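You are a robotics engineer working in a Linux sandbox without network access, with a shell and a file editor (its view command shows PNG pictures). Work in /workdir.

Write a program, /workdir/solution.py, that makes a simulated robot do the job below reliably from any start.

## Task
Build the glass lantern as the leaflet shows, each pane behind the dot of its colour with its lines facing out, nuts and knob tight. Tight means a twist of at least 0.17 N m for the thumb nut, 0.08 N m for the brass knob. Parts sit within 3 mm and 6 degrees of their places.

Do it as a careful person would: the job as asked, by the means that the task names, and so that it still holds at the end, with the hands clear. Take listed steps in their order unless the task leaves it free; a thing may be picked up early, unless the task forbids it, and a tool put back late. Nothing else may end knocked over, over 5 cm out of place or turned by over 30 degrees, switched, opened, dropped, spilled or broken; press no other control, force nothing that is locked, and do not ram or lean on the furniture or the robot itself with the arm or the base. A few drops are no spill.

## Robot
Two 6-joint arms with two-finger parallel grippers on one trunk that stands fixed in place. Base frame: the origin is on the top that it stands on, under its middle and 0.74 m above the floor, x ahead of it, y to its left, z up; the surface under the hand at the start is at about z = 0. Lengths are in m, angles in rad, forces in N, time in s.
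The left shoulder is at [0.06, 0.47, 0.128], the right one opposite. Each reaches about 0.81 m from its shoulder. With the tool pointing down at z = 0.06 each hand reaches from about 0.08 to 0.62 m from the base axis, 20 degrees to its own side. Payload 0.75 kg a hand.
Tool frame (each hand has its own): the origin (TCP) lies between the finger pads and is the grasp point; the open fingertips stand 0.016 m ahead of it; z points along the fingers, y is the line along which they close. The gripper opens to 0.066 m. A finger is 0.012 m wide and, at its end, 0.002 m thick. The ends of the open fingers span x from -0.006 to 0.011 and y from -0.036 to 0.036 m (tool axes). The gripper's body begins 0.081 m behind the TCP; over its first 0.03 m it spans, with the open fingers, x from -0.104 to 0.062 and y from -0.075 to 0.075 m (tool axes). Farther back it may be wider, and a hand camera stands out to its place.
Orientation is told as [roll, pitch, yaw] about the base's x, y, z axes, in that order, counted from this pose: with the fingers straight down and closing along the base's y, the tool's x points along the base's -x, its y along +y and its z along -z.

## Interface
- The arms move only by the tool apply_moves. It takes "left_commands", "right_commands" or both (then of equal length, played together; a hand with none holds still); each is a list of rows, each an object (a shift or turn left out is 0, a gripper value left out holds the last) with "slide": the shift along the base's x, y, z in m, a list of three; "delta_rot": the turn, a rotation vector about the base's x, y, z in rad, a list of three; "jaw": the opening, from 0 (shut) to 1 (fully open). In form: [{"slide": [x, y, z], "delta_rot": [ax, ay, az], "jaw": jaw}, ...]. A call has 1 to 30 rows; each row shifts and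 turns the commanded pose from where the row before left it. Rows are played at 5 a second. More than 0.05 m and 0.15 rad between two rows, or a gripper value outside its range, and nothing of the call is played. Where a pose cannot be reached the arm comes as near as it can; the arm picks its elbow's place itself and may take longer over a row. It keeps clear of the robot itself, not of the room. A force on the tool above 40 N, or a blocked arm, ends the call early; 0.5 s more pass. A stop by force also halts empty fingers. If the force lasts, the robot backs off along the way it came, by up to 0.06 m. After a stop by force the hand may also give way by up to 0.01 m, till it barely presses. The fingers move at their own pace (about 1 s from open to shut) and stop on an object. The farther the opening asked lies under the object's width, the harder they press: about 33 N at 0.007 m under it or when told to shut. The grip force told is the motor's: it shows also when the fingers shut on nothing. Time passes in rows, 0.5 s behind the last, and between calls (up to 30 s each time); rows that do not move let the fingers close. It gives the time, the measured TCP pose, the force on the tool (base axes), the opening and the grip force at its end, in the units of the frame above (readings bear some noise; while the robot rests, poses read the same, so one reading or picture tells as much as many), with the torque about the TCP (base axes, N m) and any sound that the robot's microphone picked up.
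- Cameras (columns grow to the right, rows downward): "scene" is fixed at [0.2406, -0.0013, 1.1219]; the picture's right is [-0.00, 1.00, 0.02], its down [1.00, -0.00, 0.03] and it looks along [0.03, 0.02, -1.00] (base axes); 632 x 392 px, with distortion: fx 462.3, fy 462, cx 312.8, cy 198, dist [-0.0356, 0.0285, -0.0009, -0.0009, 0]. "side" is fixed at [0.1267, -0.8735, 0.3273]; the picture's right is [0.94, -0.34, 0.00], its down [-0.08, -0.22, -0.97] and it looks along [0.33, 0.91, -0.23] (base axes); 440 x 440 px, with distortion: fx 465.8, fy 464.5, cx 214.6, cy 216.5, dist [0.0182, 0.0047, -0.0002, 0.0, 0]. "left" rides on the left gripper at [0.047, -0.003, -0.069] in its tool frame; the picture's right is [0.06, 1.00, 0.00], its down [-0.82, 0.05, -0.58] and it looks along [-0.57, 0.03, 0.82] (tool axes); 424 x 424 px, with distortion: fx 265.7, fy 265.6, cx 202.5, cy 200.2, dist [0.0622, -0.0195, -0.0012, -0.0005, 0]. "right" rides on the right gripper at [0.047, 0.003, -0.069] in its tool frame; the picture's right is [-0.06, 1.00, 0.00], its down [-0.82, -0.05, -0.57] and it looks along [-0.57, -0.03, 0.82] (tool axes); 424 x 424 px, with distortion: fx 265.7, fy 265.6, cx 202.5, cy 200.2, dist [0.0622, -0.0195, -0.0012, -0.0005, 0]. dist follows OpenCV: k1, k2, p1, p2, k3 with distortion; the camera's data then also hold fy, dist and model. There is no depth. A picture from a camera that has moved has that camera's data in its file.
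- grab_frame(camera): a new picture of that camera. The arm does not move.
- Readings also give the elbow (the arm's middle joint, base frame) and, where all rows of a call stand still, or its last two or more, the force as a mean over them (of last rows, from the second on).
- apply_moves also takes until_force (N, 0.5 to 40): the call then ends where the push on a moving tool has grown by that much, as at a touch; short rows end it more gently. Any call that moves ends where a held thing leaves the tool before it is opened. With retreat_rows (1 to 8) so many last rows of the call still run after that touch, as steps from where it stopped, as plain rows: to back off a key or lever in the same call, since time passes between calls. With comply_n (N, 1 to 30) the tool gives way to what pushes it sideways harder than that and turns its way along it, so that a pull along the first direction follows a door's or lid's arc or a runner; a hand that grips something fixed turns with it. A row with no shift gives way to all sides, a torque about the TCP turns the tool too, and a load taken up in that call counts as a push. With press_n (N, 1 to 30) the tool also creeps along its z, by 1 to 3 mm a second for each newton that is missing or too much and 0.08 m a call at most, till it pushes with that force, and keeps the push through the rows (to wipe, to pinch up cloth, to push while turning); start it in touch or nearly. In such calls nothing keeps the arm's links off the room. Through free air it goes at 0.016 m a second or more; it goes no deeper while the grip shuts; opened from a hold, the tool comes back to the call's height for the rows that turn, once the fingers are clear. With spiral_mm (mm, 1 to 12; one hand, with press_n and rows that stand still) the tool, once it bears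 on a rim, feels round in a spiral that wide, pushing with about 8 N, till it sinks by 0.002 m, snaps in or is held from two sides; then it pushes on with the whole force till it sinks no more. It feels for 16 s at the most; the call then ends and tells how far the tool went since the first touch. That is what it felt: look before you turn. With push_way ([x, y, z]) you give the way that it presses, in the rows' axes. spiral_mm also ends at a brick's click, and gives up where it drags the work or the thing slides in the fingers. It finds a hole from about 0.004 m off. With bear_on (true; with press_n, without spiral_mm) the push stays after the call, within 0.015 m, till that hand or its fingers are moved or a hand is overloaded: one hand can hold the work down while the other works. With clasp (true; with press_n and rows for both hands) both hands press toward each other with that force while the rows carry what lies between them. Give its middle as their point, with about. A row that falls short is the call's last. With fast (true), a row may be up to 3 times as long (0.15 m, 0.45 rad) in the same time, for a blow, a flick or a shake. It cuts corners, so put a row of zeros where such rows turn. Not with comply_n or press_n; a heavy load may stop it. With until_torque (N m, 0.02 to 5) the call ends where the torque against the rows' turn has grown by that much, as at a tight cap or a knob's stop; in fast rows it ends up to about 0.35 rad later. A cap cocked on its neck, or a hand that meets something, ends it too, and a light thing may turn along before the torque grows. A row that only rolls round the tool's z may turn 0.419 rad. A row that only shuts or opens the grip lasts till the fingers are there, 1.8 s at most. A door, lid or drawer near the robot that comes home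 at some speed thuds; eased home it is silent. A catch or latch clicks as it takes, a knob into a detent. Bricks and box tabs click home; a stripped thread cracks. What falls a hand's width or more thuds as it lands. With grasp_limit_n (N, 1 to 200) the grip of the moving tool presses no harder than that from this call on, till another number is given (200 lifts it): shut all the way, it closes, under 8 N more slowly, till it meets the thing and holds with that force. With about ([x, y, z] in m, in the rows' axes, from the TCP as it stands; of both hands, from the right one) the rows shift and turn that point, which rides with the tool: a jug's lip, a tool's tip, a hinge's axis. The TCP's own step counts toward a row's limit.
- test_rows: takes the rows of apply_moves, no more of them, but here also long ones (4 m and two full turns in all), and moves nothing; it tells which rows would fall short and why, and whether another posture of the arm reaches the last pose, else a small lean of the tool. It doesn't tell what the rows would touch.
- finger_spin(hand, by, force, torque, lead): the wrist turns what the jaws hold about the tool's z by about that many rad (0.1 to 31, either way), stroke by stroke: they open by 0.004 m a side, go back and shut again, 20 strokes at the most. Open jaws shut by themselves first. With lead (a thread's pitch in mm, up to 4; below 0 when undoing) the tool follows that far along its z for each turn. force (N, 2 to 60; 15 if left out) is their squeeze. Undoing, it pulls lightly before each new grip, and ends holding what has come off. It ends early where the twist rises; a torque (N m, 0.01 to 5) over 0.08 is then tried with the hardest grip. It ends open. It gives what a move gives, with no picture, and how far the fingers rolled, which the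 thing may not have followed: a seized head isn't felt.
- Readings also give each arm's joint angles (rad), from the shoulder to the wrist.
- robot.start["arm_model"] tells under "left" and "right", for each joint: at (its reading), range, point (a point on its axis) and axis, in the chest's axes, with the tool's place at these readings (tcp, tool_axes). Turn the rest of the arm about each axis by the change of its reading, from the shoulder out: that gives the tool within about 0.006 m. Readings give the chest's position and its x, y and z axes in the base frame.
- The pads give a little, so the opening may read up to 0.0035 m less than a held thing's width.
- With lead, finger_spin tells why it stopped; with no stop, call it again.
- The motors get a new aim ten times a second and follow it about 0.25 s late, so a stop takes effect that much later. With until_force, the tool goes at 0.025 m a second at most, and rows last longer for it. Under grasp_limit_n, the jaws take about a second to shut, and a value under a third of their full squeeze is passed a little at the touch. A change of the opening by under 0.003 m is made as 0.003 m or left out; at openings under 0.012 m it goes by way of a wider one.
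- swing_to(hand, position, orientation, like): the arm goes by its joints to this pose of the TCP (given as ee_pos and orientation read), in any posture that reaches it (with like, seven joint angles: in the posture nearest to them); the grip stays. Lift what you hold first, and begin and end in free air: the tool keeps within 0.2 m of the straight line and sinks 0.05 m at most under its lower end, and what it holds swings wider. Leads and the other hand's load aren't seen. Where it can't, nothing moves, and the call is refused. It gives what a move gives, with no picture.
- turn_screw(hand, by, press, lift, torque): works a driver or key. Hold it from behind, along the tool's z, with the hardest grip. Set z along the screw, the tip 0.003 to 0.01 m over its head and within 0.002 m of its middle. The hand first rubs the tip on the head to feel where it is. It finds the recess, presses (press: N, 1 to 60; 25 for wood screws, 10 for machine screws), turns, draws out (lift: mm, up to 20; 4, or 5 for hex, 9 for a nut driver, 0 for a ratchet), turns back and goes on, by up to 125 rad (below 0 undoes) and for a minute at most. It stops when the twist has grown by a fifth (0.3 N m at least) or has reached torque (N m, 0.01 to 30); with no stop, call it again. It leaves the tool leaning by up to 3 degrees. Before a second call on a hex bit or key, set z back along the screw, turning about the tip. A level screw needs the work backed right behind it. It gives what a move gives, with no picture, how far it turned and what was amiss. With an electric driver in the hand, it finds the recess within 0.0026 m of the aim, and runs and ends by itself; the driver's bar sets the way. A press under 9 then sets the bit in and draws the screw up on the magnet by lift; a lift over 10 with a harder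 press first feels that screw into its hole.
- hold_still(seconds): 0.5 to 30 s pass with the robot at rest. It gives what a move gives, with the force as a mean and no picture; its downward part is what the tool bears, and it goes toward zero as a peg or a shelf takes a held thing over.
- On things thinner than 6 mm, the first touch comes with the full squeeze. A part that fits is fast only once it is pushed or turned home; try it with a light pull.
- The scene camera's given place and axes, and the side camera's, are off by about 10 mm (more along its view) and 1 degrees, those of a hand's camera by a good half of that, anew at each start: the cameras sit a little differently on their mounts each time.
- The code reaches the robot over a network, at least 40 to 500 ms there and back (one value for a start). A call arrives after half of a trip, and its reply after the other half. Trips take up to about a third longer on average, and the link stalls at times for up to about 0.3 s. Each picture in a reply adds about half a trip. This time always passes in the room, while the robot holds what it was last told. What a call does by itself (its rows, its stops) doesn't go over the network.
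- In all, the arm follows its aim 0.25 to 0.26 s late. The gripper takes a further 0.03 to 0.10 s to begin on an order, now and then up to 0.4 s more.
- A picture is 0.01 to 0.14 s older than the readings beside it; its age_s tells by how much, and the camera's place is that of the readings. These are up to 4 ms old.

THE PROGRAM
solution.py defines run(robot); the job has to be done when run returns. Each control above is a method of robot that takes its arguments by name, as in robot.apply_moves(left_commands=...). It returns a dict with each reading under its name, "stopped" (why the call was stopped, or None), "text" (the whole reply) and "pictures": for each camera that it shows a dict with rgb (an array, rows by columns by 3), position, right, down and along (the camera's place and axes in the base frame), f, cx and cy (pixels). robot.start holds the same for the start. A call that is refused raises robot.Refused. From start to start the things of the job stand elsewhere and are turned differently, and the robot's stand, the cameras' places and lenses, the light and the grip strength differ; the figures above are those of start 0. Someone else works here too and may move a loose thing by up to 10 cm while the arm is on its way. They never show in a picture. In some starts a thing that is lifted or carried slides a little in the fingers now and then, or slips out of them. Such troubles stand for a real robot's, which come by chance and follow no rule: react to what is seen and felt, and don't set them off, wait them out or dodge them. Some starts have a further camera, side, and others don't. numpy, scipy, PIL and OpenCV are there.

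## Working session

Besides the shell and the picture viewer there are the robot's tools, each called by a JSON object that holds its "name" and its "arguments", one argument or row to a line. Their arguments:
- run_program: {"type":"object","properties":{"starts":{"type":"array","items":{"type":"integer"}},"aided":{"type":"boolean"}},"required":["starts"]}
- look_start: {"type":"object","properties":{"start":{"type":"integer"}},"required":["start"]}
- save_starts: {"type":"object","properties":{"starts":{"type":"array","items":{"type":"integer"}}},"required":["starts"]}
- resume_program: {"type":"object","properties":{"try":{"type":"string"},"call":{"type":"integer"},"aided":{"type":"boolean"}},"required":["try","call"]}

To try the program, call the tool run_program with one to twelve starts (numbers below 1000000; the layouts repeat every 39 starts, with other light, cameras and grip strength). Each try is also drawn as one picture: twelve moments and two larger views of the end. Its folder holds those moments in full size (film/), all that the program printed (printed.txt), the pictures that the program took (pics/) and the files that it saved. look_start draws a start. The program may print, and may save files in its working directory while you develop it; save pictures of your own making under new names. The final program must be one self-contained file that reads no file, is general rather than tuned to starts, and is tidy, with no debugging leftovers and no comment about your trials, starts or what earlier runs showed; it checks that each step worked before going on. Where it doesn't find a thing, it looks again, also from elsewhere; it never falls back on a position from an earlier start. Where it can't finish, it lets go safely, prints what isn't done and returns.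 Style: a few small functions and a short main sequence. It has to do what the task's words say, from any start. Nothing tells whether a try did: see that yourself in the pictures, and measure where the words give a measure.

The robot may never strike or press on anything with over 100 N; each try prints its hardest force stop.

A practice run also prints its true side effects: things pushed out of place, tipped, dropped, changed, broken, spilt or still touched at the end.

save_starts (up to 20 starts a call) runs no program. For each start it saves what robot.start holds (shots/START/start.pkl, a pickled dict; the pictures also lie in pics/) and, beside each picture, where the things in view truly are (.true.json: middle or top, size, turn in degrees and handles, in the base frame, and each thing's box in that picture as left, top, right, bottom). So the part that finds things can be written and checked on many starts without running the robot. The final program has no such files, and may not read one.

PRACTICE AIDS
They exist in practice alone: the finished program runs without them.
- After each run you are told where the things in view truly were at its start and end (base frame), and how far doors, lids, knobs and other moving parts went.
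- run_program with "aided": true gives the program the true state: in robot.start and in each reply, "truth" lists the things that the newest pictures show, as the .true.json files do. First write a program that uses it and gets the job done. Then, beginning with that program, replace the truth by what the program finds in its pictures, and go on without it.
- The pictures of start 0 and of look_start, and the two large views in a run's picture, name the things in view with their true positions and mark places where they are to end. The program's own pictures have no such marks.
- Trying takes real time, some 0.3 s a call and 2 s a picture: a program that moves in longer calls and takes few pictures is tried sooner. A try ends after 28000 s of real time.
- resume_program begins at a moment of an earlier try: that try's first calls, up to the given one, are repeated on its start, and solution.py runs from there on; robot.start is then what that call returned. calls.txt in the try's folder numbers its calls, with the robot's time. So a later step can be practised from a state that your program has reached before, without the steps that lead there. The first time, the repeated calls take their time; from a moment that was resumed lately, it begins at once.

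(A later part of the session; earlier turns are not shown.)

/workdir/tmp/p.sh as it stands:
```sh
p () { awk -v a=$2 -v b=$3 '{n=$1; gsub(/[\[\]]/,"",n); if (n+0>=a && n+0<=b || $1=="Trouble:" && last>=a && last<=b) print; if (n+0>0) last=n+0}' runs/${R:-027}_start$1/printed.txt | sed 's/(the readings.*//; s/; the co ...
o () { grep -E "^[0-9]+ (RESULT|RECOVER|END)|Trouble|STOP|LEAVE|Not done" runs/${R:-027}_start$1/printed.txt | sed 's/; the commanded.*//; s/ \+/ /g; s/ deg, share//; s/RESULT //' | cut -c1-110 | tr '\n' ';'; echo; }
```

View /workdir/tmp/m1.png

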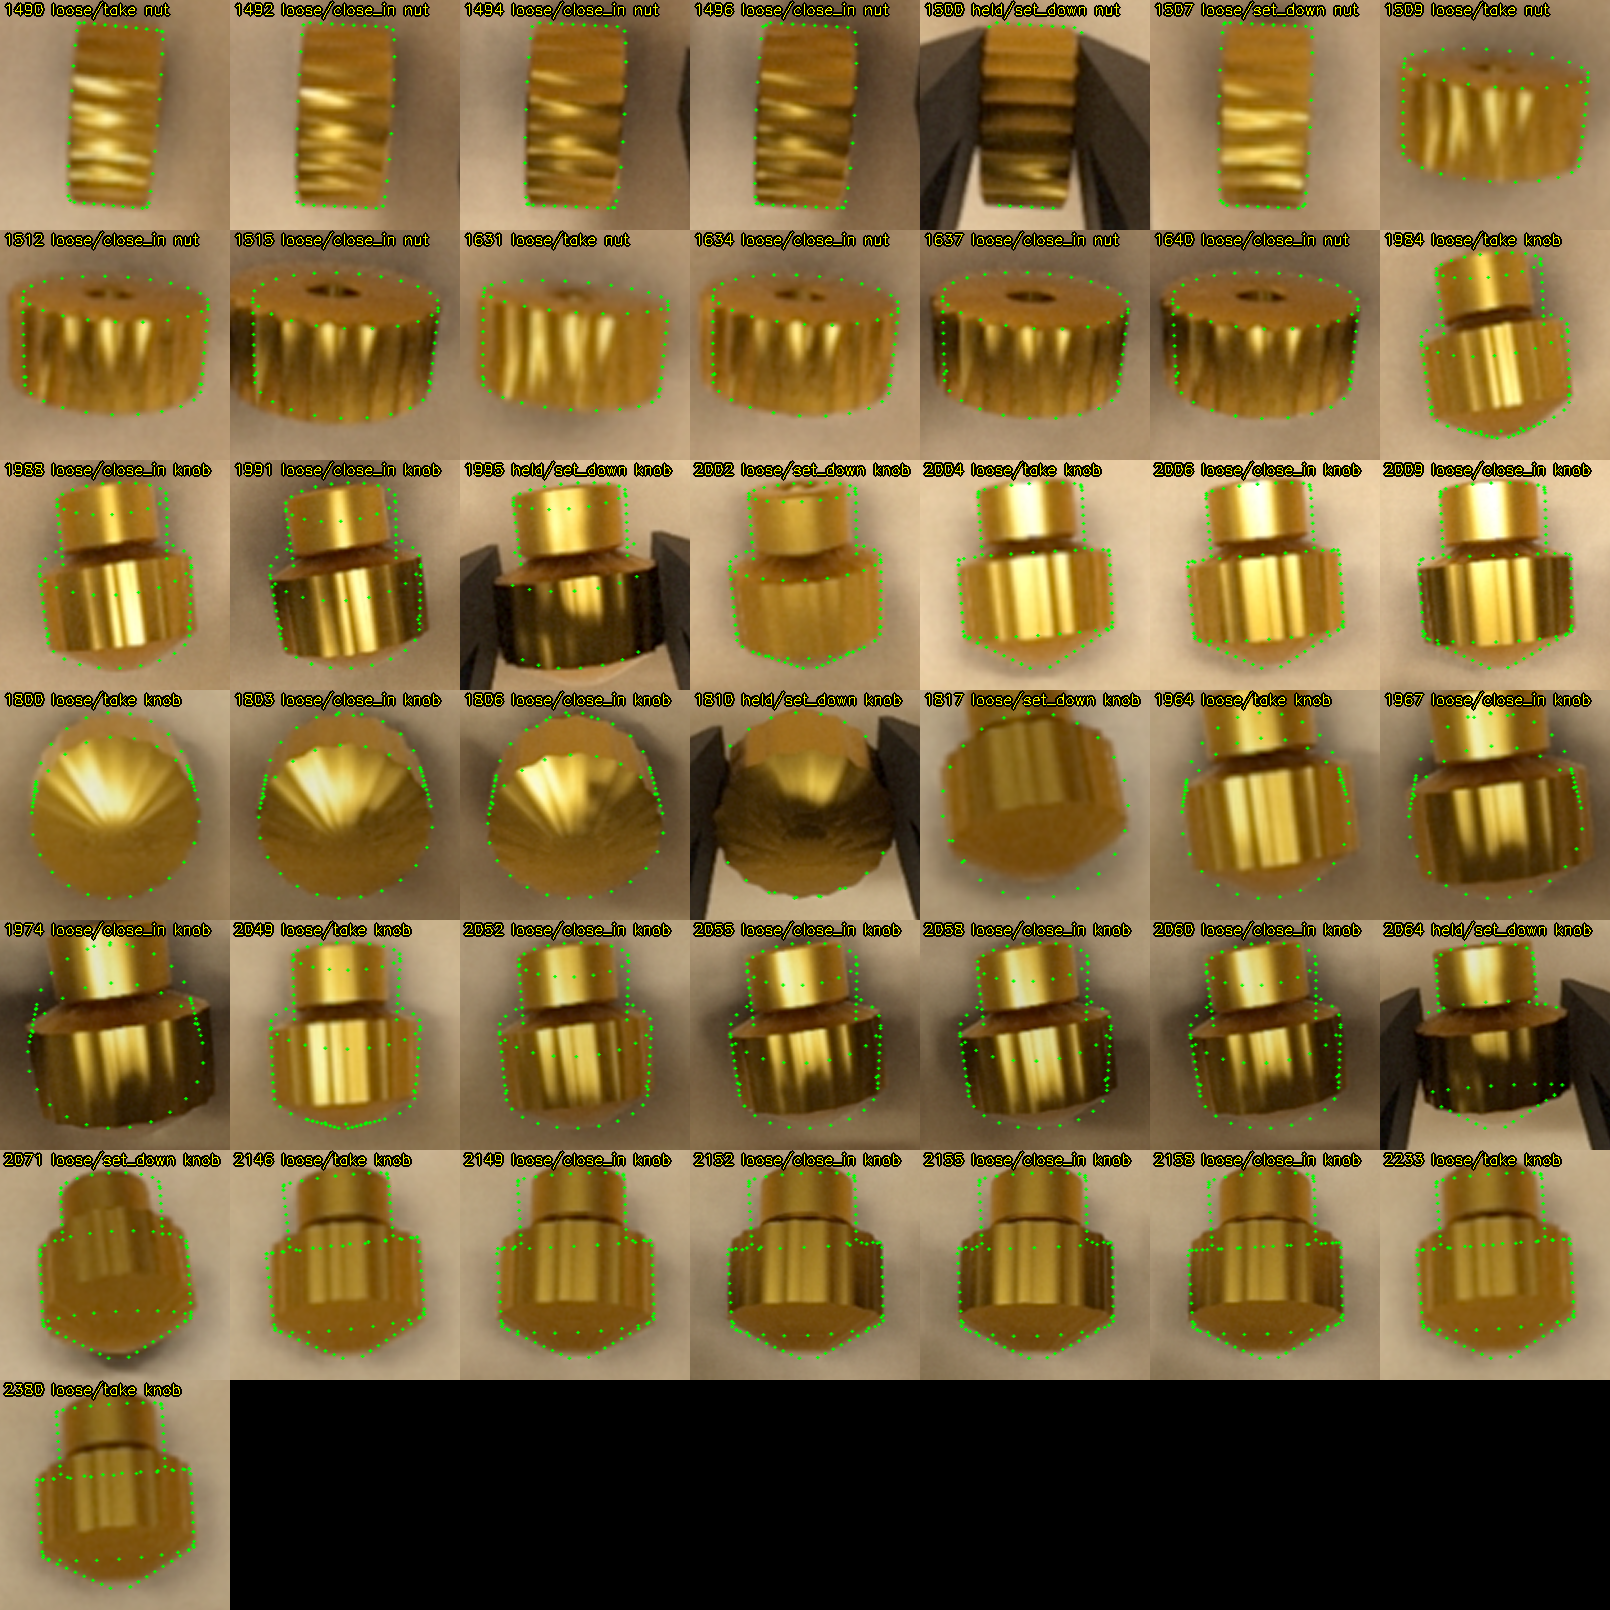

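```bash
cd /workdir && . tmp/p.sh; export R=034; W=170 p 24 1797 1817; W=170 p 24 2046 2071; W=170 p 22 1868 1889;  W=170 p 22 2002 2020; grep -h "FEEL" runs/03[24]_start*/printed.txt | cut -c1-100 | head -50; grep -h SHIFTED runs/03[02]_start*/printed.txt | awk '{print $3}' | sort | uniq -c
```

```text
 1797 M leave 0.91/211 L 0.87/318 off 0.5 -1.6 -0.8 0 tilt 0 0 | part 1.1 -0.5 -1.6
1797 RESULT cap [ 0.5 -1.6 -0.8] 0 deg, share 0.91
 1797 plan knob right cost 0.00 lean 0.00 q5 -0.00 -> 0.10 (0.1s)
 1800 loose/take knob 0.78 n[50] 0.1 0.6 0.4 0 0 0
 1803 loose/close_in knob 0.76 n[52] -0.6 -0.2 0.8 0 0 0
 1806 loose/close_in knob 0.66 n[55] -0.1 0 0.3 0 0 0
 1807 grip knob opening 0.0237 off 0.8 0.2 0.2 
 1810 held/set_down knob 0.83 n[19] 10.5 -0.2 6.1 -0.1 -41.9 0.3
 1814 FEEL True 2.0 0.1 3.5 0.1 -0.3 0.3 [-5.3 0.7 -0.6]
 1817 loose/set_down knob 0.51 n[25] 7.5 6.8 -5.2 0 0 0
Trouble: the knob did not stay where it was set down
1817 RECOVER
 2046 LANTERN 0 0.1 -0.1 0 0 0 1s
2046 STOCK complete 8s knobL(469,-422,12)
2046 ---- knob
2046 STAND UP knob [ 0.4692 -0.4227 0.0123]
 2046 plan knob right cost 0.00 lean -1.00 q5 0.04 -> 0.10 (0.1s)
 2049 loose/take knob 0.45 n[97] 0.2 1.5 0 0 0 -3.2
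 2052 loose/close_in knob 0.42 n[81] 0.3 0.4 0.1 0 0 -1.3
 2055 loose/close_in knob 0.48 n[81] 0.9 -0.1 -1.8 0 0 -0.2
 2058 loose/close_in knob 0.48 n[81] -0.4 0 0.5 0 0 -0.8
 2060 loose/close_in knob 0.46 n[81] 0.4 -0.2 -0.7 0 0 1.0
 2061 grip knob opening 0.0239 off 1.7 -0.4 -0.9 
 2064 held/set_down knob 0.43 n[54] 4.8 -0.8 -9.8 0 -40.8 0.3
 2068 FEEL True 2.0 0.4 2.9 0.1 -0.4 -0.2 [-0.3 -0.7 -3.6]
 2071 loose/set_down knob 0.47 n[85] -11.0 1.0 -0.9 0 0 -0.7
Trouble: the knob did not stay where it was set down
2071 RECOVER
 1868 M leave 0.85/213 L 0.79/423 off -0.3 -0.9 -0.6 0 tilt 0 0 | part 0.3 -0.6 -1.1
1868 RESULT cap [-0.3 -0.9 -0.6] 0 deg, share 0.85
 1868 plan knob right cost 0.11 lean 0.00 q5 2.16 -> 0.10 (0.3s)
 1872 loose/take knob 0.75 n[50] 0.4 0.2 -0.2 0 0 0
 1875 loose/close_in knob 0.73 n[50] 0.1 0 0 0 0 0
 1878 loose/close_in knob 0.77 n[53] -0.1 0.4 0.6 0 0 0
 1879 grip knob opening 0.0238 off -1.0 -0.3 2.5 
 1882 held/set_down knob 0.80 n[27] 0.8 0.1 -0.9 0 -0.2 0
 1886 FEEL True 0.3 0.2 -0.4 -0.1 -0.3 -0.4 [5.8 0.3 0.8]
 1889 loose/set_down knob 0.70 n[50] -0.6 -0.2 0.8 0 0 0
1889 SHIFTED knob [ 0.562 -0.3 ] [ 0.478 -0.428]
1889 SABOTAGE lay knob 0.06038645574548951 0.01374109387532834
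 2002 loose/set_down knob 0.57 n[97] -0.5 -0.5 7.5 0 0 -2.0
2002 SHIFTED knob lying [ 0.462 -0.417] [ 0.464 -0.413]
 2002 plan knob right cost 0.06 lean -0.89 q5 0.13 -> -2.54 (0.0s)
 2002 plan knob right cost 0.01 lean -1.00 q5 0.17 -> 0.14 (0.1s)
 2004 loose/take knob 0.67 n[85] 0.1 0 -0.5 0 0 0.1
 2006 loose/close_in knob 0.59 n[85] -0.1 0.1 0.4 0 0 1.0
 2009 loose/close_in knob 0.52 n[83] 0 0.1 -0.2 0 0 -1.3
 2010 grip knob opening 0.0239 off 0.2 0.3 2.4 
 2013 held/set_down knob 0.64 n[59] 1.4 -0.5 0.2 -0.3 -0.5 0
 2017 FEEL True -0.4 -0.6 -0.1 0.3 -0.9 -0.3 [ 4.8 -1.2 -1.5]
 2020 loose/set_down knob 0.77 n[44] -1.8 0.9 -0.3 0 0 0
2020 SHIFTED knob [ 0.464 -0.413] [ 0.46 -0.412]
 2020 plan knob right cost 0.18 lean 0.00 q5 0.15 -> -0.04 (0.2s)
  120 FEEL True 5.2 1.9 -7.9 0.6 -1.7 0.2 [-3.1  0.2  1.5]
  1406 FEEL True -0.4 -0.4 -4.7 -0.5 0.1 -0.3 [ 0.9 -1.7 -0.4]
  1684 FEEL True 0.1 0.4 -4.2 -0.6 -0.1 -0.1 [ 0.2  2.5 -3.5]
  1159 FEEL True 1.0 -0.9 -0.4 -0.6 -0.2 0.1 [-10.4  14.9  -3.9]
  1401 FEEL True 0.2 0.9 -1.5 -0.7 -0.3 0.4 [ 15.6 -21.5   3.3]
  120 FEEL True 0.9 2.8 -2.1 0.0 0.0 0.1 [-1.7  6.  -2.9]
  1105 FEEL True -0.5 0.5 -1.9 -0.2 -0.1 -0.4 [-8.  13.  -3.6]
  311 FEEL True 0.1 0.2 -2.4 -0.1 -0.3 -0.1 [-3.3  2.1 -3.2]
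  1602 FEEL True 1.6 1.7 0.1 -0.0 -0.7 0.0 [-1.7 -2.  -1.9]
  1203 FEEL True 0.4 -0.3 -4.2 -0.2 0.2 0.1 [ 0.2 -6.3  1.5]
  1297 FEEL True 0.3 0.2 4.4 -0.4 -0.1 0.5 [-0.2  3.5 -4. ]
  1244 FEEL True 0.3 -0.4 -3.8 -0.3 -0.2 -0.3 [ 0.1 -0.6 -1.3]
  1010 FEEL True 1.2 0.1 -2.1 -0.3 -0.1 -0.2 [-2.2  2.9 -3.1]
  1219 FEEL True 0.8 0.6 -2.7 -0.4 -0.0 0.2 [-1.1  1.8 -3.2]
  1502 FEEL True 1.8 -0.3 0.3 -0.2 -0.8 -0.2 [11.3  0.5  0.9]
  121 FEEL True 0.6 -0.9 -0.7 -0.1 -0.4 -0.2 [ 1.8 -1.1 -0.7]
  1086 FEEL True 1.6 1.5 0.4 0.1 0.1 0.1 [8.7 8.4 0.3]
  1367 FEEL True 0.0 0.1 -3.7 -0.1 -0.2 0.3 [ 2.8 -4.   0.5]
  1412 FEEL True 1.0 -0.2 -4.7 -0.3 -0.4 0.2 [ 7.7 -5.5  0.7]
  1504 FEEL True -0.7 0.9 -2.0 -0.3 -0.5 -0.1 [-3.4  3.7 -2.8]
  1648 FEEL True -0.1 1.0 -1.9 -0.2 0.3 0.4 [ 9.8 -5.3 -0.7]
  1886 FEEL True 0.3 0.2 -0.4 -0.1 -0.3 -0.4 [5.8 0.3 0.8]
  1906 FEEL True 0.8 0.5 1.4 -1.3 -0.2 -0.4 [ 6.3  0.2 -0.7]
  1999 FEEL True 2.4 -0.9 -3.0 0.1 -0.9 -0.1 [ 1.6  0.5 -0.9]
  2017 FEEL True -0.4 -0.6 -0.1 0.3 -0.9 -0.3 [ 4.8 -1.2 -1.5]
  1068 FEEL True 3.4 3.1 -1.5 1.8 -0.8 -0.5 [-1.1 -2.6 -1.1]
  1311 FEEL True -1.0 -1.0 -1.1 0.1 -0.0 0.3 [-3.6  1.8 -3.8]
  1348 FEEL True -1.6 -1.0 -0.4 -0.1 0.1 -0.0 [ 7.3 -6.8 -1.5]
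  1440 FEEL True -0.8 1.0 1.5 -0.2 -0.4 -0.0 [-0.9  0.5 -3.3]
  1459 FEEL True 0.5 0.2 -1.6 -0.0 -0.2 -0.4 [12.3 -5.9 -2.3]
  1478 FEEL True 0.5 -2.7 -1.9 -1.2 -0.5 0.0 [  1.7 -15.6   0.8]
  1814 FEEL True 2.0 0.1 3.5 0.1 -0.3 0.3 [-5.3  0.7 -0.6]
  2068 FEEL True 2.0 0.4 2.9 0.1 -0.4 -0.2 [-0.3 -0.7 -3.6]
  1414 FEEL True 1.7 1.3 -1.6 0.6 -0.8 0.3 [ 0.7  1.7 -3.2]
  1728 FEEL True 0.7 0.2 -1.0 -0.2 -0.5 0.1 [-1.4  0.8 -2.8]
  1766 FEEL True -0.9 -0.5 0.3 -0.2 -0.0 0.1 [-2.2  0.6 -2. ]
  1867 FEEL True -2.0 -0.1 -4.8 0.2 -0.5 -0.1 [ 2.8  0.  -1.2]
  1886 FEEL True 0.3 0.5 0.6 -0.2 -0.2 -0.0 [ 0.6  0.2 -1.5]
  2248 FEEL True 2.6 -1.3 0.5 -0.4 -1.3 0.1 [-3.   2.4 -2.5]
  2267 FEEL True -0.0 -0.8 -2.3 -0.0 -0.2 0.3 [ 5.6 -4.7 -2. ]
  2414 FEEL True -0.7 0.3 3.5 0.1 -0.3 0.4 [-4.4  2.6 -3.3]
      1 candle
      5 cup
      2 knob
     18 nut
```

```bash
cd /workdir && . tmp/p.sh; export R=034; for d in runs/034_start* ; do echo $d; grep -h "fit held" $d/printed.txt | grep "nut\|knob" | sed 's/ \+/ /g; s/fit held.//' | cut -c1-80 | head -30; done; W=140 p 24 1462 1481;  W=140 p 7 1484 1597 | grep -v plan | tail -32
```

```text
runs/034_start22
 866 hover nut 0.69 n[34, 36] -0.0 0.1 -0.0 0.1 -0.0 -0.0
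 1082 set_down nut 0.89 n[35] -2.7 -0.4 -0.7 -0.0 0.1 0.0
 1180 start_thread nut 0.71 n[34, 21] -0.0 0.2 0.2 0.2 -0.0 -0.0
 1363 set_down nut 0.64 n[34] 1.1 -1.8 -0.5 -0.2 -0.1 0.0
 1408 set_down nut 0.99 n[39] 0.0 -0.1 -2.2 -0.0 0.6 -0.0
 1500 set_down nut 0.83 n[16] 0.1 -0.2 0.4 -0.1 -0.1 -0.0
 1644 set_down nut 0.81 n[20] 1.4 0.3 0.1 0.0 -0.4 -0.0
 1665 hover nut 0.66 n[38, 39] -0.0 -0.0 0.0 -0.0 0.2 -0.0
 1668 line_up nut 0.69 n[38, 40] -0.0 0.0 -0.0 -0.0 0.1 -0.0
 1882 set_down knob 0.80 n[27] 0.8 0.1 -0.9 -0.0 -0.2 0.0
 1902 set_down knob 0.55 n[53] -0.1 0.0 -8.8 -6.1 -10.6 -0.1
 1995 set_down knob 0.51 n[51] 1.6 -0.3 -6.0 0.0 -6.8 0.1
 2013 set_down knob 0.64 n[59] 1.4 -0.5 0.2 -0.3 -0.5 0.0
 2044 start_thread knob 0.61 n[27, 41] 0.0 -0.2 0.1 -0.6 0.1 -0.0
runs/034_start24
 874 hover nut 0.80 n[33, 35] 1.4 1.2 -0.3 0.3 -0.3 -0.0
 1064 set_down nut 0.89 n[35] 1.3 2.2 -1.3 -0.1 0.0 -0.0
 1152 hover nut 0.71 n[33, 37] 0.1 0.0 0.0 0.2 -0.3 0.0
 1307 set_down nut 0.71 n[33] 0.0 0.6 0.8 0.3 0.6 0.0
 1344 set_down nut 0.95 n[38] 0.2 0.4 -2.7 0.6 -0.0 0.1
 1436 set_down nut 0.81 n[21] 0.0 0.6 1.2 0.0 -0.0 -0.1
 1455 set_down nut 0.76 n[34] 0.1 0.3 -1.5 0.1 -0.3 0.1
 1474 set_down nut 0.93 n[28] -0.1 -0.1 -0.1 0.1 0.1 -0.0
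 1810 set_down knob 0.83 n[19] 10.5 -0.2 6.1 -0.1 -41.9 0.3
 2064 set_down knob 0.43 n[54] 4.8 -0.8 -9.8 0.0 -40.8 0.3
runs/034_start7
 1410 set_down nut 0.68 n[34] 1.2 1.6 -1.3 0.7 -0.4 -0.0
 1499 hover nut 0.69 n[32, 31] -0.7 0.3 0.1 -0.2 0.5 0.0
 1510 start_thread nut 0.67 n[33, 12] 0.0 0.0 0.1 -0.4 -0.1 0.0
 1526 start_thread nut 0.74 n[33, 9] -0.0 0.1 0.0 0.2 0.0 0.0
 1539 start_thread nut 0.56 n[27, 10] -0.0 -0.3 -0.4 -0.6 -0.1 0.0
 1544 line_up nut 0.66 n[33, 33] 0.5 0.2 1.2 -0.5 1.2 0.0
 1552 start_thread nut 0.75 n[33, 23] 0.0 0.1 -0.1 0.4 0.1 0.0
 1724 set_down nut 0.60 n[35] 0.3 0.2 0.3 -0.2 -0.8 -0.0
 1762 set_down nut 0.95 n[39] -0.2 0.5 -1.9 -0.0 0.1 -0.2
 1863 set_down nut 0.90 n[19] -0.6 -0.4 -2.5 -0.0 -0.0 0.0
 1882 set_down nut 0.73 n[20] -1.0 -0.6 -0.2 0.3 -0.2 0.0
 1909 line_up nut 0.70 n[36, 46] 0.0 0.1 -0.1 0.2 -0.0 0.0
 1912 line_up nut 0.67 n[36, 43] 0.0 0.1 -0.1 0.1 -0.0 0.0
 1920 start_thread nut 0.58 n[36, 20] 0.1 -0.4 -0.2 -3.4 -4.0 0.1
 2127 start_thread nut 0.52 n[33, 27] -0.3 0.1 6.3 8.7 -0.1 -0.0
 2132 line_up nut 0.57 n[33, 18] -0.1 -0.1 -0.1 -0.2 0.1 0.0
 2135 line_up nut 0.64 n[33, 19] -0.3 -0.2 -0.1 -0.7 0.9 0.0
 2146 start_thread nut 0.69 n[33, 25] 0.1 0.1 0.1 0.3 0.1 0.0
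 2151 line_up nut 0.81 n[33, 15] -0.1 0.1 -0.2 0.3 -0.4 -0.0
 2244 set_down nut 0.79 n[18] -0.4 0.2 0.4 0.1 -0.1 0.1
 2263 set_down nut 0.76 n[34] 0.4 -0.0 -0.4 0.4 -0.2 0.1
 2302 start_thread nut 0.66 n[32, 18] -0.1 0.2 -0.2 0.5 0.5 -0.0
 2312 start_thread nut 0.63 n[33, 18] 0.1 -0.2 0.4 -0.3 -0.2 0.0
 2317 line_up nut 0.79 n[33, 32] 0.1 0.3 -0.2 0.7 -0.2 -0.0
 2325 start_thread nut 0.77 n[32, 18] -0.2 0.0 -0.3 -0.6 -0.6 0.1
 2335 start_thread nut 0.64 n[33, 18] 0.1 -0.1 0.2 -0.2 -0.1 0.0
 2340 line_up nut 0.84 n[33, 33] 0.1 0.5 -0.6 0.9 -0.3 -0.0
 2348 start_thread nut 0.60 n[33, 18] 0.1 -0.1 0.3 -0.2 -0.1 0.0
 2361 start_thread nut 0.70 n[32, 19] -0.0 0.1 -0.1 0.1 0.1 -0.0
 2371 start_thread nut 0.65 n[33, 19] -0.1 0.1 -0.1 0.1 0.2 -0.0
 1462 loose/set_down nut 0.87 n[46] 0.4 -0.1 -5.9 0 0 0
1462 SHIFTED nut [0.413 0.244] [0.415 0.244]
 1462 plan none nut
 1462 plan nut left cost 0.53 lean 0.24 q5 -0.03 -> 2.22 (0.9s)
 1462 plan none nut
 1462 plan none nut
 1462 plan nut left cost 0.97 lean 0.35 q5 -0.03 -> -1.10 (1.1s)
 1462 plan none nut
 1462 plan none nut
 1462 plan nut left cost 1.65 lean 0.46 q5 -0.03 -> 2.54 (0.2s)
 1462 plan nut right cost 0.43 lean 0.00 q5 -0.45 -> 0.16 (0.2s)
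 1462 plan none nut
 1462 plan nut left cost 1.84 lean 0.35 q5 -0.03 -> 1.48 (1.3s)
 1462 plan none nut
 1462 plan none nut
 1462 plan none nut
 1464 loose/take nut 0.94 n[37] -0.2 -0.2 2.6 0 0 0
 1467 loose/close_in nut 1.00 n[37] 0.1 0.3 -0.5 0 0 0
 1469 loose/close_in nut 0.97 n[37] -0.1 -0.3 -0.7 0 0 0
 1470 grip nut opening 0.0235 off 1.2 -0.1 -0.3 
 1474 held/set_down nut 0.93 n[28] -0.1 -0.1 -0.1 0.1 0.1 0
 1478 FEEL True 0.5 -2.7 -1.9 -1.2 -0.5 0 [ 1.7 -15.6 0.8]
 1481 loose/set_down nut 0.89 n[38] -0.8 1.2 1.2 0 0 0
1481 SHIFTED nut [0.415 0.244] [ 0.11 -0.205]
 1481 plan nut right cost 0.43 lean 0.00 q5 -0.45 -> 0.16 (0.2s)
Trouble: no free way for the left arm
1481 RECOVER
 1515 M line_up 0.83/56 L 0.62/354 off -1.1 -0.4 12.0 0 tilt 0.3 -0.8 | part 0.1 -0.1 -0.1
 1518 M line_up 0.80/54 L 0.64/349 off -1.3 -0.9 10.7 0 tilt 0.2 -0.1 | part 0.2 0.2 0.4
 1521 M line_up 0.79/54 L 0.63/356 off 0 -0.2 12.8 0 tilt 0.2 -0.1 | part 0.1 0.1 0.1
 1521 LINED probe [0. 0.] off [ 0.01 -0.19 3.82] turn 0 tilt [ 0.2 -0.1] [1.4 3. 5.5]
 1524 roll 5.06 did 5.05 moved [-4.5 1.1 0.2] torque 0.07 [-4.8 -4.2 2.8] 0.0222
 1526 M start_thread 0.69/43 L 0.64/306 off 2.1 2.7 1.7 0 tilt 0.4 -0.7 | part -0.3 0.5 0.1
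 1526 held/start_thread nut 0.74 n[33, 9] 0 0.1 0 0.2 0 0
 1526 M start_thread 0.71/42 L 0.64/307 off 3.1 3.1 2.7 0 tilt 0.9 -1.0 | part 0 0.2 0.2
 1528 roll -5.05 did -5.05 moved [ 0.6 -0.7 1.7] torque -0.04 [0.8 1.9 1.2] 0.0222
 1531 M line_up 0.78/58 L 0.63/348 off -1.8 -0.7 11.2 0 tilt 0.2 -0.7 | part 0.1 0.1 -0.2
 1534 M line_up 0.84/56 L 0.60/354 off -0.4 0.5 12.2 0 tilt 0.2 -0.3 | part 0.2 0.1 0.2
 1534 LINED probe [0. 0.] off [-0.43 0.48 3.22] turn 0 tilt [ 0.2 -0.3] [1.4 2. 5.8]
 1537 roll 5.06 did 5.05 moved [-5.3 1. 0.1] torque 0.04 [-4.7 -2.4 4.5] 0.0222
 1539 M start_thread 0.59/43 L 0.65/305 off 3.1 4.4 0.1 0 tilt 1.6 1.3 | part 0.2 -0.6 -2.4
 1539 held/start_thread nut 0.56 n[27, 10] 0 -0.3 -0.4 -0.6 -0.1 0
 1539 M start_thread 0.52/38 L 0.63/300 off 2.8 4.9 -0.9 0 tilt 0.1 2.2 | part 0 0.7 0.2
 1541 roll -5.05 did -5.04 moved [-0.8 -1. 1.5] torque -0.04 [-0.6 -1.3 -1. ] 0.0222
 1544 M line_up 0.60/66 L 0.62/362 off 0.5 0.4 13.2 0 tilt -0.1 0.4 | part 1.0 0.6 2.0
 1544 held/line_up nut 0.66 n[33, 33] 0.5 0.2 1.2 -0.5 1.2 0
 1544 M line_up 0.78/68 L 0.63/360 off 0.2 -0.4 14.8 0 tilt -1.3 3.5 | part -0.1 0.1 0
 1547 M line_up 0.77/69 L 0.65/361 off -0.1 1.3 15.1 0 tilt 0 0.9 | part -0.1 0 0.2
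 1547 LINED probe [0. 1.] off [-0.11 1.3 6.07] turn 0 tilt [-0. 0.9] [ 5.1 14. 3.4]
 1550 roll 5.06 did 5.04 moved [-1.6 0.8 -0.3] torque 0.05 [-1. 3.6 8. ] 0.0222
 1552 M start_thread 0.71/56 L 0.68/309 off 1.1 0.1 2.9 0 tilt -4.2 -2.0 | part 0 -0.3 0.4
 1552 held/start_thread nut 0.75 n[33, 23] 0 0.1 -0.1 0.4 0.1 0
 1552 M start_thread 0.80/53 L 0.68/307 off 1.2 0.5 2.4 0 tilt -2.2 -3.3 | part 0 -0.2 -0.4
 1559 M close_in 0.69/128 L 0.70/333 off -0.7 -0.2 1.1 0 tilt 0 0 | part -0.4 0.7 -1.6
 1560 grip nut opening 0.0222 off -0.8 0.5 0.2 h 1.1
 [1597] STOP apply_moves stopped in row 5 (right hand): the held thing left the tool
 1597 TIGHT None push 0 did 5.50/5.50 moved -3.9 5.9 1.8 w 0 M 9 5 5 6 5 8 8 8 8 8 9 4 10 14 12 13 19 12 14 12 16 20 22 16 20 17 22 19 19 27
Trouble: the nut has slipped from the fingers
1597 RECOVER
```

```bash
cd /workdir && . tmp/p.sh; export R=034; W=170 p 22 2020 2350 | grep "TIGHT\|roll\|grip" ; for s in 113 114 116 117 119 120 144; do echo $s; awk '/---- knob/{f=1} f' runs/032_start$s/printed.txt | grep TIGHT | tail -4 | cut -c1-150; done
```

```text
 2030 grip knob opening 0.0239 off 0.3 0 1.0 
 2042 roll 5.21 did 5.20 moved [-0.8 -0.9 -2. ] torque 0.06 [0.2 2.2 8.9] 0.0238
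 2054 grip knob opening 0.0239 off 0.3 0.5 -1.5 h 4.9
 2056 roll 5.52 did 5.51 moved [-0.7 -0.3 -1.1] torque 0.09 [ -4.8 -12.7 0.1] 0.0239
 2065 grip knob opening 0.0239 off 0.5 0.9 0 h 4.1
 2067 roll 5.11 did 5.10 moved [-0.7 0.6 -1.2] torque 0.06 [-1.1 0.4 4.1] 0.0239
 2075 grip knob opening 0.0238 off -0.9 0.7 1.4 h 3.6
 2077 roll 5.12 did 5.12 moved [ 0.5 0.2 -1.1] torque 0.06 [-0.3 -3.3 3.2] 0.0238
 2088 grip knob opening 0.0239 off 1.8 -0.4 -0.7 h 2.8
 2090 roll 5.11 did 5.10 moved [-1.4 0.2 -1.2] torque 0.05 [-2.9 -5. 3.2] 0.0239
 2102 grip knob opening 0.0239 off 0 -1.0 0.2 h 1.8
 2104 TIGHT False push 11 did 0.19/5.11 moved 0.3 0 -11.1 w 21.1 M 1
 2114 grip knob opening 0.0239 off -0.7 -0.8 0.9 h 1.6
 2117 TIGHT False push 11 did 0.39/4.92 moved -0.6 0.1 -9.6 w 21.4 M 2 1
 2126 grip knob opening 0.0239 off 0.3 -0.9 -0.5 h 1.9
 2131 TIGHT False push 11 did 0.80/5.32 moved -0.8 0.1 -6.6 w 23.8 M 5 4 -1 5
 2139 grip knob opening 0.0238 off 0.6 0.7 0.8 h 1.6
 2144 TIGHT False push 11 did 0.79/4.92 moved -0.4 -0.5 -9.7 w 21.6 M 5 0 4 7
 2152 grip knob opening 0.0239 off 0.1 -0.7 0.2 h 1.3
 2162 TIGHT False push 11 did 1.79/4.91 moved 0.2 -0.6 -6.5 w 23.9 M 8 3 5 1 4 0 4 5 5
 2169 grip knob opening 0.0239 off 0 -0.4 1.3 h 1.1
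 2171 TIGHT False push 11 did 0.19/5.09 moved -0.8 -0.9 -9.5 w 21.3 M 3
 2180 grip knob opening 0.0239 off 0.3 0.9 -0.6 h 1.2
 2187 TIGHT False push 11 did 1.19/4.90 moved -0.3 -0.7 -9.5 w 22.0 M 5 2 7 4 0 5
 2198 grip knob opening 0.0239 off -0.8 -0.7 1.3 h 1.2
 2203 TIGHT False push 11 did 0.79/5.28 moved -0.6 -0.7 -9.1 w 21.6 M 6 6 6 4
 2210 grip knob opening 0.0239 off 1.0 -0.4 0.2 h 1.1
 2216 TIGHT False push 11 did 0.99/5.27 moved -0.5 -0.8 -9.5 w 21.8 M 5 1 3 8 2
 2227 grip knob opening 0.0239 off -0.2 -0.6 -0.9 h 0.8
 2234 TIGHT False push 11 did 1.19/5.07 moved -0.2 -0.2 -7.1 w 23.8 M 3 4 4 4 4 8
 2241 grip knob opening 0.0239 off 0.7 0.4 2.4 h 0.5
 2243 TIGHT False push 11 did 0.19/5.06 moved -0.4 -0.5 -8.2 w 21.4 M 6
 2249 grip knob opening 0.0239 off -0.9 0.3 -1.3 h 0.4
 2259 TIGHT False push 11 did 1.79/4.87 moved 1.1 0.1 -6.4 w 23.9 M 5 4 6 7 10 5 3 6 5
 2266 grip knob opening 0.0239 off -0.5 -0.5 -0.5 h 0.1
 2273 TIGHT False push 11 did 1.19/5.04 moved 0 -0.1 -9.0 w 22.0 M 5 9 3 3 2 6
 2288 grip knob opening 0.0239 off 0.8 -0.1 0.7 h 0
 2292 TIGHT False push 11 did 0.59/5.42 moved -0.8 -0.7 -8.2 w 21.8 M 6 8 10
 2306 grip knob opening 0.0239 off -0.2 -0.8 1.2 h -0.3
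 2308 TIGHT False push 11 did 0.20/4.84 moved -0.9 -0.7 -7.4 w 22.0 M -1
 2322 grip knob opening 0.0239 off 0.5 0.3 1.3 h -0.3
 2324 TIGHT False push 11 did 0.19/5.42 moved -1.0 -0.7 -8.4 w 21.7 M 8
 2331 grip knob opening 0.0238 off 0 0.1 -0.8 h -0.3
 2334 TIGHT False push 11 did 0.40/5.23 moved -2.0 -0.4 -9.4 w 22.0 M 10 6
 2342 grip knob opening 0.0239 off -0.4 1.4 -0.9 h -0.3
 2345 TIGHT True push 12 did 0.29/4.83 moved -1.6 1.3 -7.2 w 23.9 M 18 16
113
  1817 TIGHT False push 11 did 5.21/5.22 moved -1.0 0.2 -2.2 w 23.7 M 5 5 8 5 7 10 4 6 3 5 7 8 6 6 4 6 6 5 1 4 10 6 6 7 7 10
  1854 TIGHT False push 14 did 1.59/5.13 moved -0.1 -1.4 -8.1 w 21.6 M 7 4 3 0 6 3 6 4
  1873 TIGHT False push 15 did 0.39/5.11 moved -0.5 -1.3 -9.0 w 21.8 M 19 18 14
  1889 TIGHT True push 15 did 0.18/5.51 moved -1.6 -1.8 -9.1 w 21.6 M 31
114
  1630 TIGHT False push 11 did 5.00/5.10 moved -1.2 0.4 -1.4 w 23.7 M 6 4 9 8 7 7 11 7 8 8 5 8 5 5 6 4 5 5 8 3 9 9 7 8 7
  1666 TIGHT False push 11 did 5.20/5.20 moved -0.4 -0.3 -1.3 w 23.8 M 5 5 6 5 5 6 8 7 8 7 4 5 9 7 3 6 1 6 4 6 6 8 5 6 10 2
  1695 TIGHT True push 11 did 1.98/5.11 moved -1.3 -1.2 -0.4 w 23.7 M 0 8 5 7 3 9 5 14 16 21 20 29
116
  1750 TIGHT False push 11 did 5.00/5.11 moved 0.3 -0.9 -1.9 w 23.8 M 6 2 -1 4 2 4 3 5 8 7 -1 5 4 9 5 8 4 7 4 8 4 7 4 7 5
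  1804 TIGHT False push 11 did 5.19/5.23 moved 0.1 -0.9 -2.2 w 23.8 M 10 2 8 5 6 7 8 7 6 6 12 6 12 6 1 7 8 6 4 3 4 7 5 5 8 6
  1833 TIGHT True push 11 did 2.18/5.14 moved 1.8 0.3 -1.2 w 23.8 M 10 6 5 7 9 4 7 5 14 20 18 19 26
117
  1566 TIGHT False push 11 did 5.00/5.12 moved -0.3 0.2 -2.0 w 23.8 M 5 2 4 4 4 5 2 5 9 5 5 6 3 6 6 1 3 0 4 0 5 2 6 8 4
  1601 TIGHT False push 11 did 5.20/5.24 moved 0.1 0.2 -3.4 w 23.8 M 4 5 6 5 5 7 6 5 6 2 4 5 9 5 4 5 6 7 6 6 4 7 1 4 7 5
  1624 TIGHT True push 11 did 1.78/5.13 moved -0.1 -0.0 -7.4 w 22.4 M 4 6 5 1 6 11 9 17 18 24
119
  1734 TIGHT False push 11 did 5.00/5.11 moved -0.2 -1.1 -1.7 w 23.9 M 4 4 3 6 7 5 1 4 5 6 7 5 3 8 3 4 6 6 5 8 5 5 4 8 5
  1762 TIGHT True push 11 did 1.98/5.22 moved -0.1 -1.2 -1.3 w 23.9 M 6 4 7 6 5 4 3 13 15 22 20 27
120
  1637 TIGHT False push 11 did 5.00/5.11 moved -0.5 -0.1 -3.9 w 24.0 M 5 1 7 3 8 6 6 6 6 6 7 3 8 6 7 2 5 7 3 0 4 6 5 2 3
  1662 TIGHT True push 11 did 1.99/5.24 moved -0.1 -0.2 -6.5 w 23.8 M 3 0 6 2 7 6 11 16 17 15 20 16
144
  1502 TIGHT False push 11 did 4.99/5.11 moved -0.0 -0.8 -2.4 w 23.6 M 2 8 3 4 9 8 3 3 6 6 9 5 10 5 5 10 5 3 3 4 4 6 7 4 5
  1532 TIGHT True push 11 did 1.78/5.22 moved 0.2 -0.9 -0.8 w 23.8 M 4 7 8 5 9 3 11 15 21 28
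```

```bash
cd /workdir && cat > tmp/a.py <<'EOF'
from dev.lab import *
r=Run('034_start22')
def show(a,b):
    z0=None
    for n in range(a,b+1):
        name,kw,q=r.replies[n]
        if name!='apply_moves': continue
        z=q['right_ee_pos'][2]; z0=z if z0 is None else z0
        print(n,len(kw.get('right_commands') or []),'dz %.1f'%((z-z0)*1e3),'F',np.round(q['right_ft_force'],1),'M %.2f'%q['right_wrist_torque'][2],'w %.1f'%(q['right_gripper_width']*1e3),'grip',q['right_finger_force'],'t',q['time'])
show(2102,2105); print(); show(2152,2163); print(); show(2331,2346)
for n in range(0,2357):
    if n in r.replies:
        name,kw,q=r.replies[n]
        if kw.get('grasp_limit_n'): 
            s='left' if 'left_commands' in kw else 'right'
            if n<1200: print(n,s[0],kw['grasp_limit_n'],q[s+'_finger_force'],end=' | ')
EOF
./py tmp/a.py
```

```text
2102 1 dz 0.0 F [ 4.6 17.1  5.7] M -0.02 w 23.9 grip 20.5 t 3441.5
2103 3 dz -9.6 F [ 0.1 -0.9 12. ] M 0.03 w 21.7 grip 19.6 t 3442.7
2104 5 dz -11.1 F [ 2.7  8.9 16.3] M 0.01 w 21.1 grip 20.0 t 3444.3
2105 2 dz -10.1 F [ -5.5 -19.2  -8.5] M 0.03 w 21.1 grip 20.1 t 3445.2

2152 1 dz 0.0 F [ 5.9 21.8  5.5] M -0.03 w 23.9 grip 20.2 t 3493.4
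2153 3 dz -1.8 F [ 4.  12.7 23.2] M -0.03 w 23.9 grip 20.2 t 3494.5
2154 5 dz -2.1 F [ 1.8  2.5 15.4] M 0.08 w 23.9 grip 20.5 t 3496.1
2155 5 dz -2.3 F [ 1.   0.  15.2] M 0.03 w 23.9 grip 19.8 t 3497.7
2156 5 dz -2.6 F [ 0.6  2.3 15.2] M 0.05 w 23.9 grip 19.6 t 3499.2
2157 5 dz -3.0 F [ 4.2 10.1 19.4] M 0.01 w 23.9 grip 20.0 t 3500.8
2158 5 dz -3.8 F [ 3.5 13.1 20.5] M 0.04 w 23.9 grip 20.0 t 3502.3
2159 5 dz -4.2 F [ 3.2 11.  19. ] M 0.00 w 23.9 grip 19.6 t 3503.9
2160 5 dz -4.5 F [ 2.4  7.9 17.6] M 0.04 w 23.9 grip 20.4 t 3505.4
2161 5 dz -6.5 F [ 0.  -3.3  9.3] M 0.05 w 23.9 grip 20.1 t 3507.0
2162 5 dz -6.5 F [-1.5 -4.5  9.4] M 0.05 w 23.9 grip 20.3 t 3508.6
2163 2 dz -6.6 F [1.3 7.  4.7] M -0.03 w 23.9 grip 19.6 t 3509.5

2331 1 dz 0.0 F [ 5.4 20.9  6.7] M 0.00 w 23.8 grip 19.9 t 3697.3
2332 3 dz -1.8 F [ 1.8  2.8 15.5] M -0.02 w 23.8 grip 19.4 t 3698.4
2333 5 dz -5.5 F [ 3.6  7.6 16.6] M 0.10 w 23.9 grip 19.5 t 3700.0
2334 5 dz -9.4 F [ 2.4 12.2 14.2] M 0.06 w 22.0 grip 20.3 t 3701.6
2335 2 dz -9.5 F [-1.9 -4.2 -0.1] M 0.01 w 21.8 grip 20.3 t 3702.5
2336 1 dz -9.3 F [-0.9 -3.8 -3.1] M 0.01 w 38.9 grip 0.0 t 3703.5
2337 4 dz 1.9 F [ 6.6 22.1  6.1] M -0.02 w 38.9 grip 0.1 t 3704.8
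2338 2 dz 0.9 F [ 4.9 20.1  6.2] M -0.04 w 38.9 grip 0.2 t 3705.8
2339 2 dz -0.1 F [ 4.5 22.2  5.9] M -0.06 w 38.9 grip 0.1 t 3706.7
2342 1 dz 0.2 F [-1.  -1.9 -2.1] M -0.01 w 23.9 grip 19.4 t 3708.3
2343 3 dz -1.7 F [ 0.6  2.8 14.4] M 0.04 w 23.9 grip 20.5 t 3709.4
2344 5 dz -6.1 F [ 0.7  2.9 12.1] M 0.18 w 23.9 grip 19.9 t 3711.0
2345 4 dz -7.0 F [ 3.2 14.4 18.1] M 0.16 w 23.9 grip 19.6 t 3712.3
2346 2 dz -8.6 F [-1.6 -8.  -1.9] M 0.05 w 22.0 grip 20.0 t 3713.3
109 r 33 19.7 | 302 r 20 19.6 | 332 r 20 20.6 | 363 r 20 20.3 | 377 r 20 19.7 | 395 l 26 19.9 | 436 l 26 19.9 | 452 l 26 20.3 | 484 l 26 19.9 | 516 l 26 20.3 | 562 l 26 19.8 | 617 l 26 19.9 | 653 r 26 20.3 | 689 r 26 20.3 | 706 l 33 19.8 | 756 l 33 19.8 | 771 l 33 20.0 | 861 l 33 20.2 | 890 l 33 20.5 | 909 l 33 20.4 | 926 l 33 20.2 | 935 l 33 19.9 | 983 l 33 19.6 | 1015 l 33 20.0 | 1051 l 33 19.9 | 1072 r 33 19.9 | 1166 r 33 19.7 | 1193 r 33 19.9 | 
```

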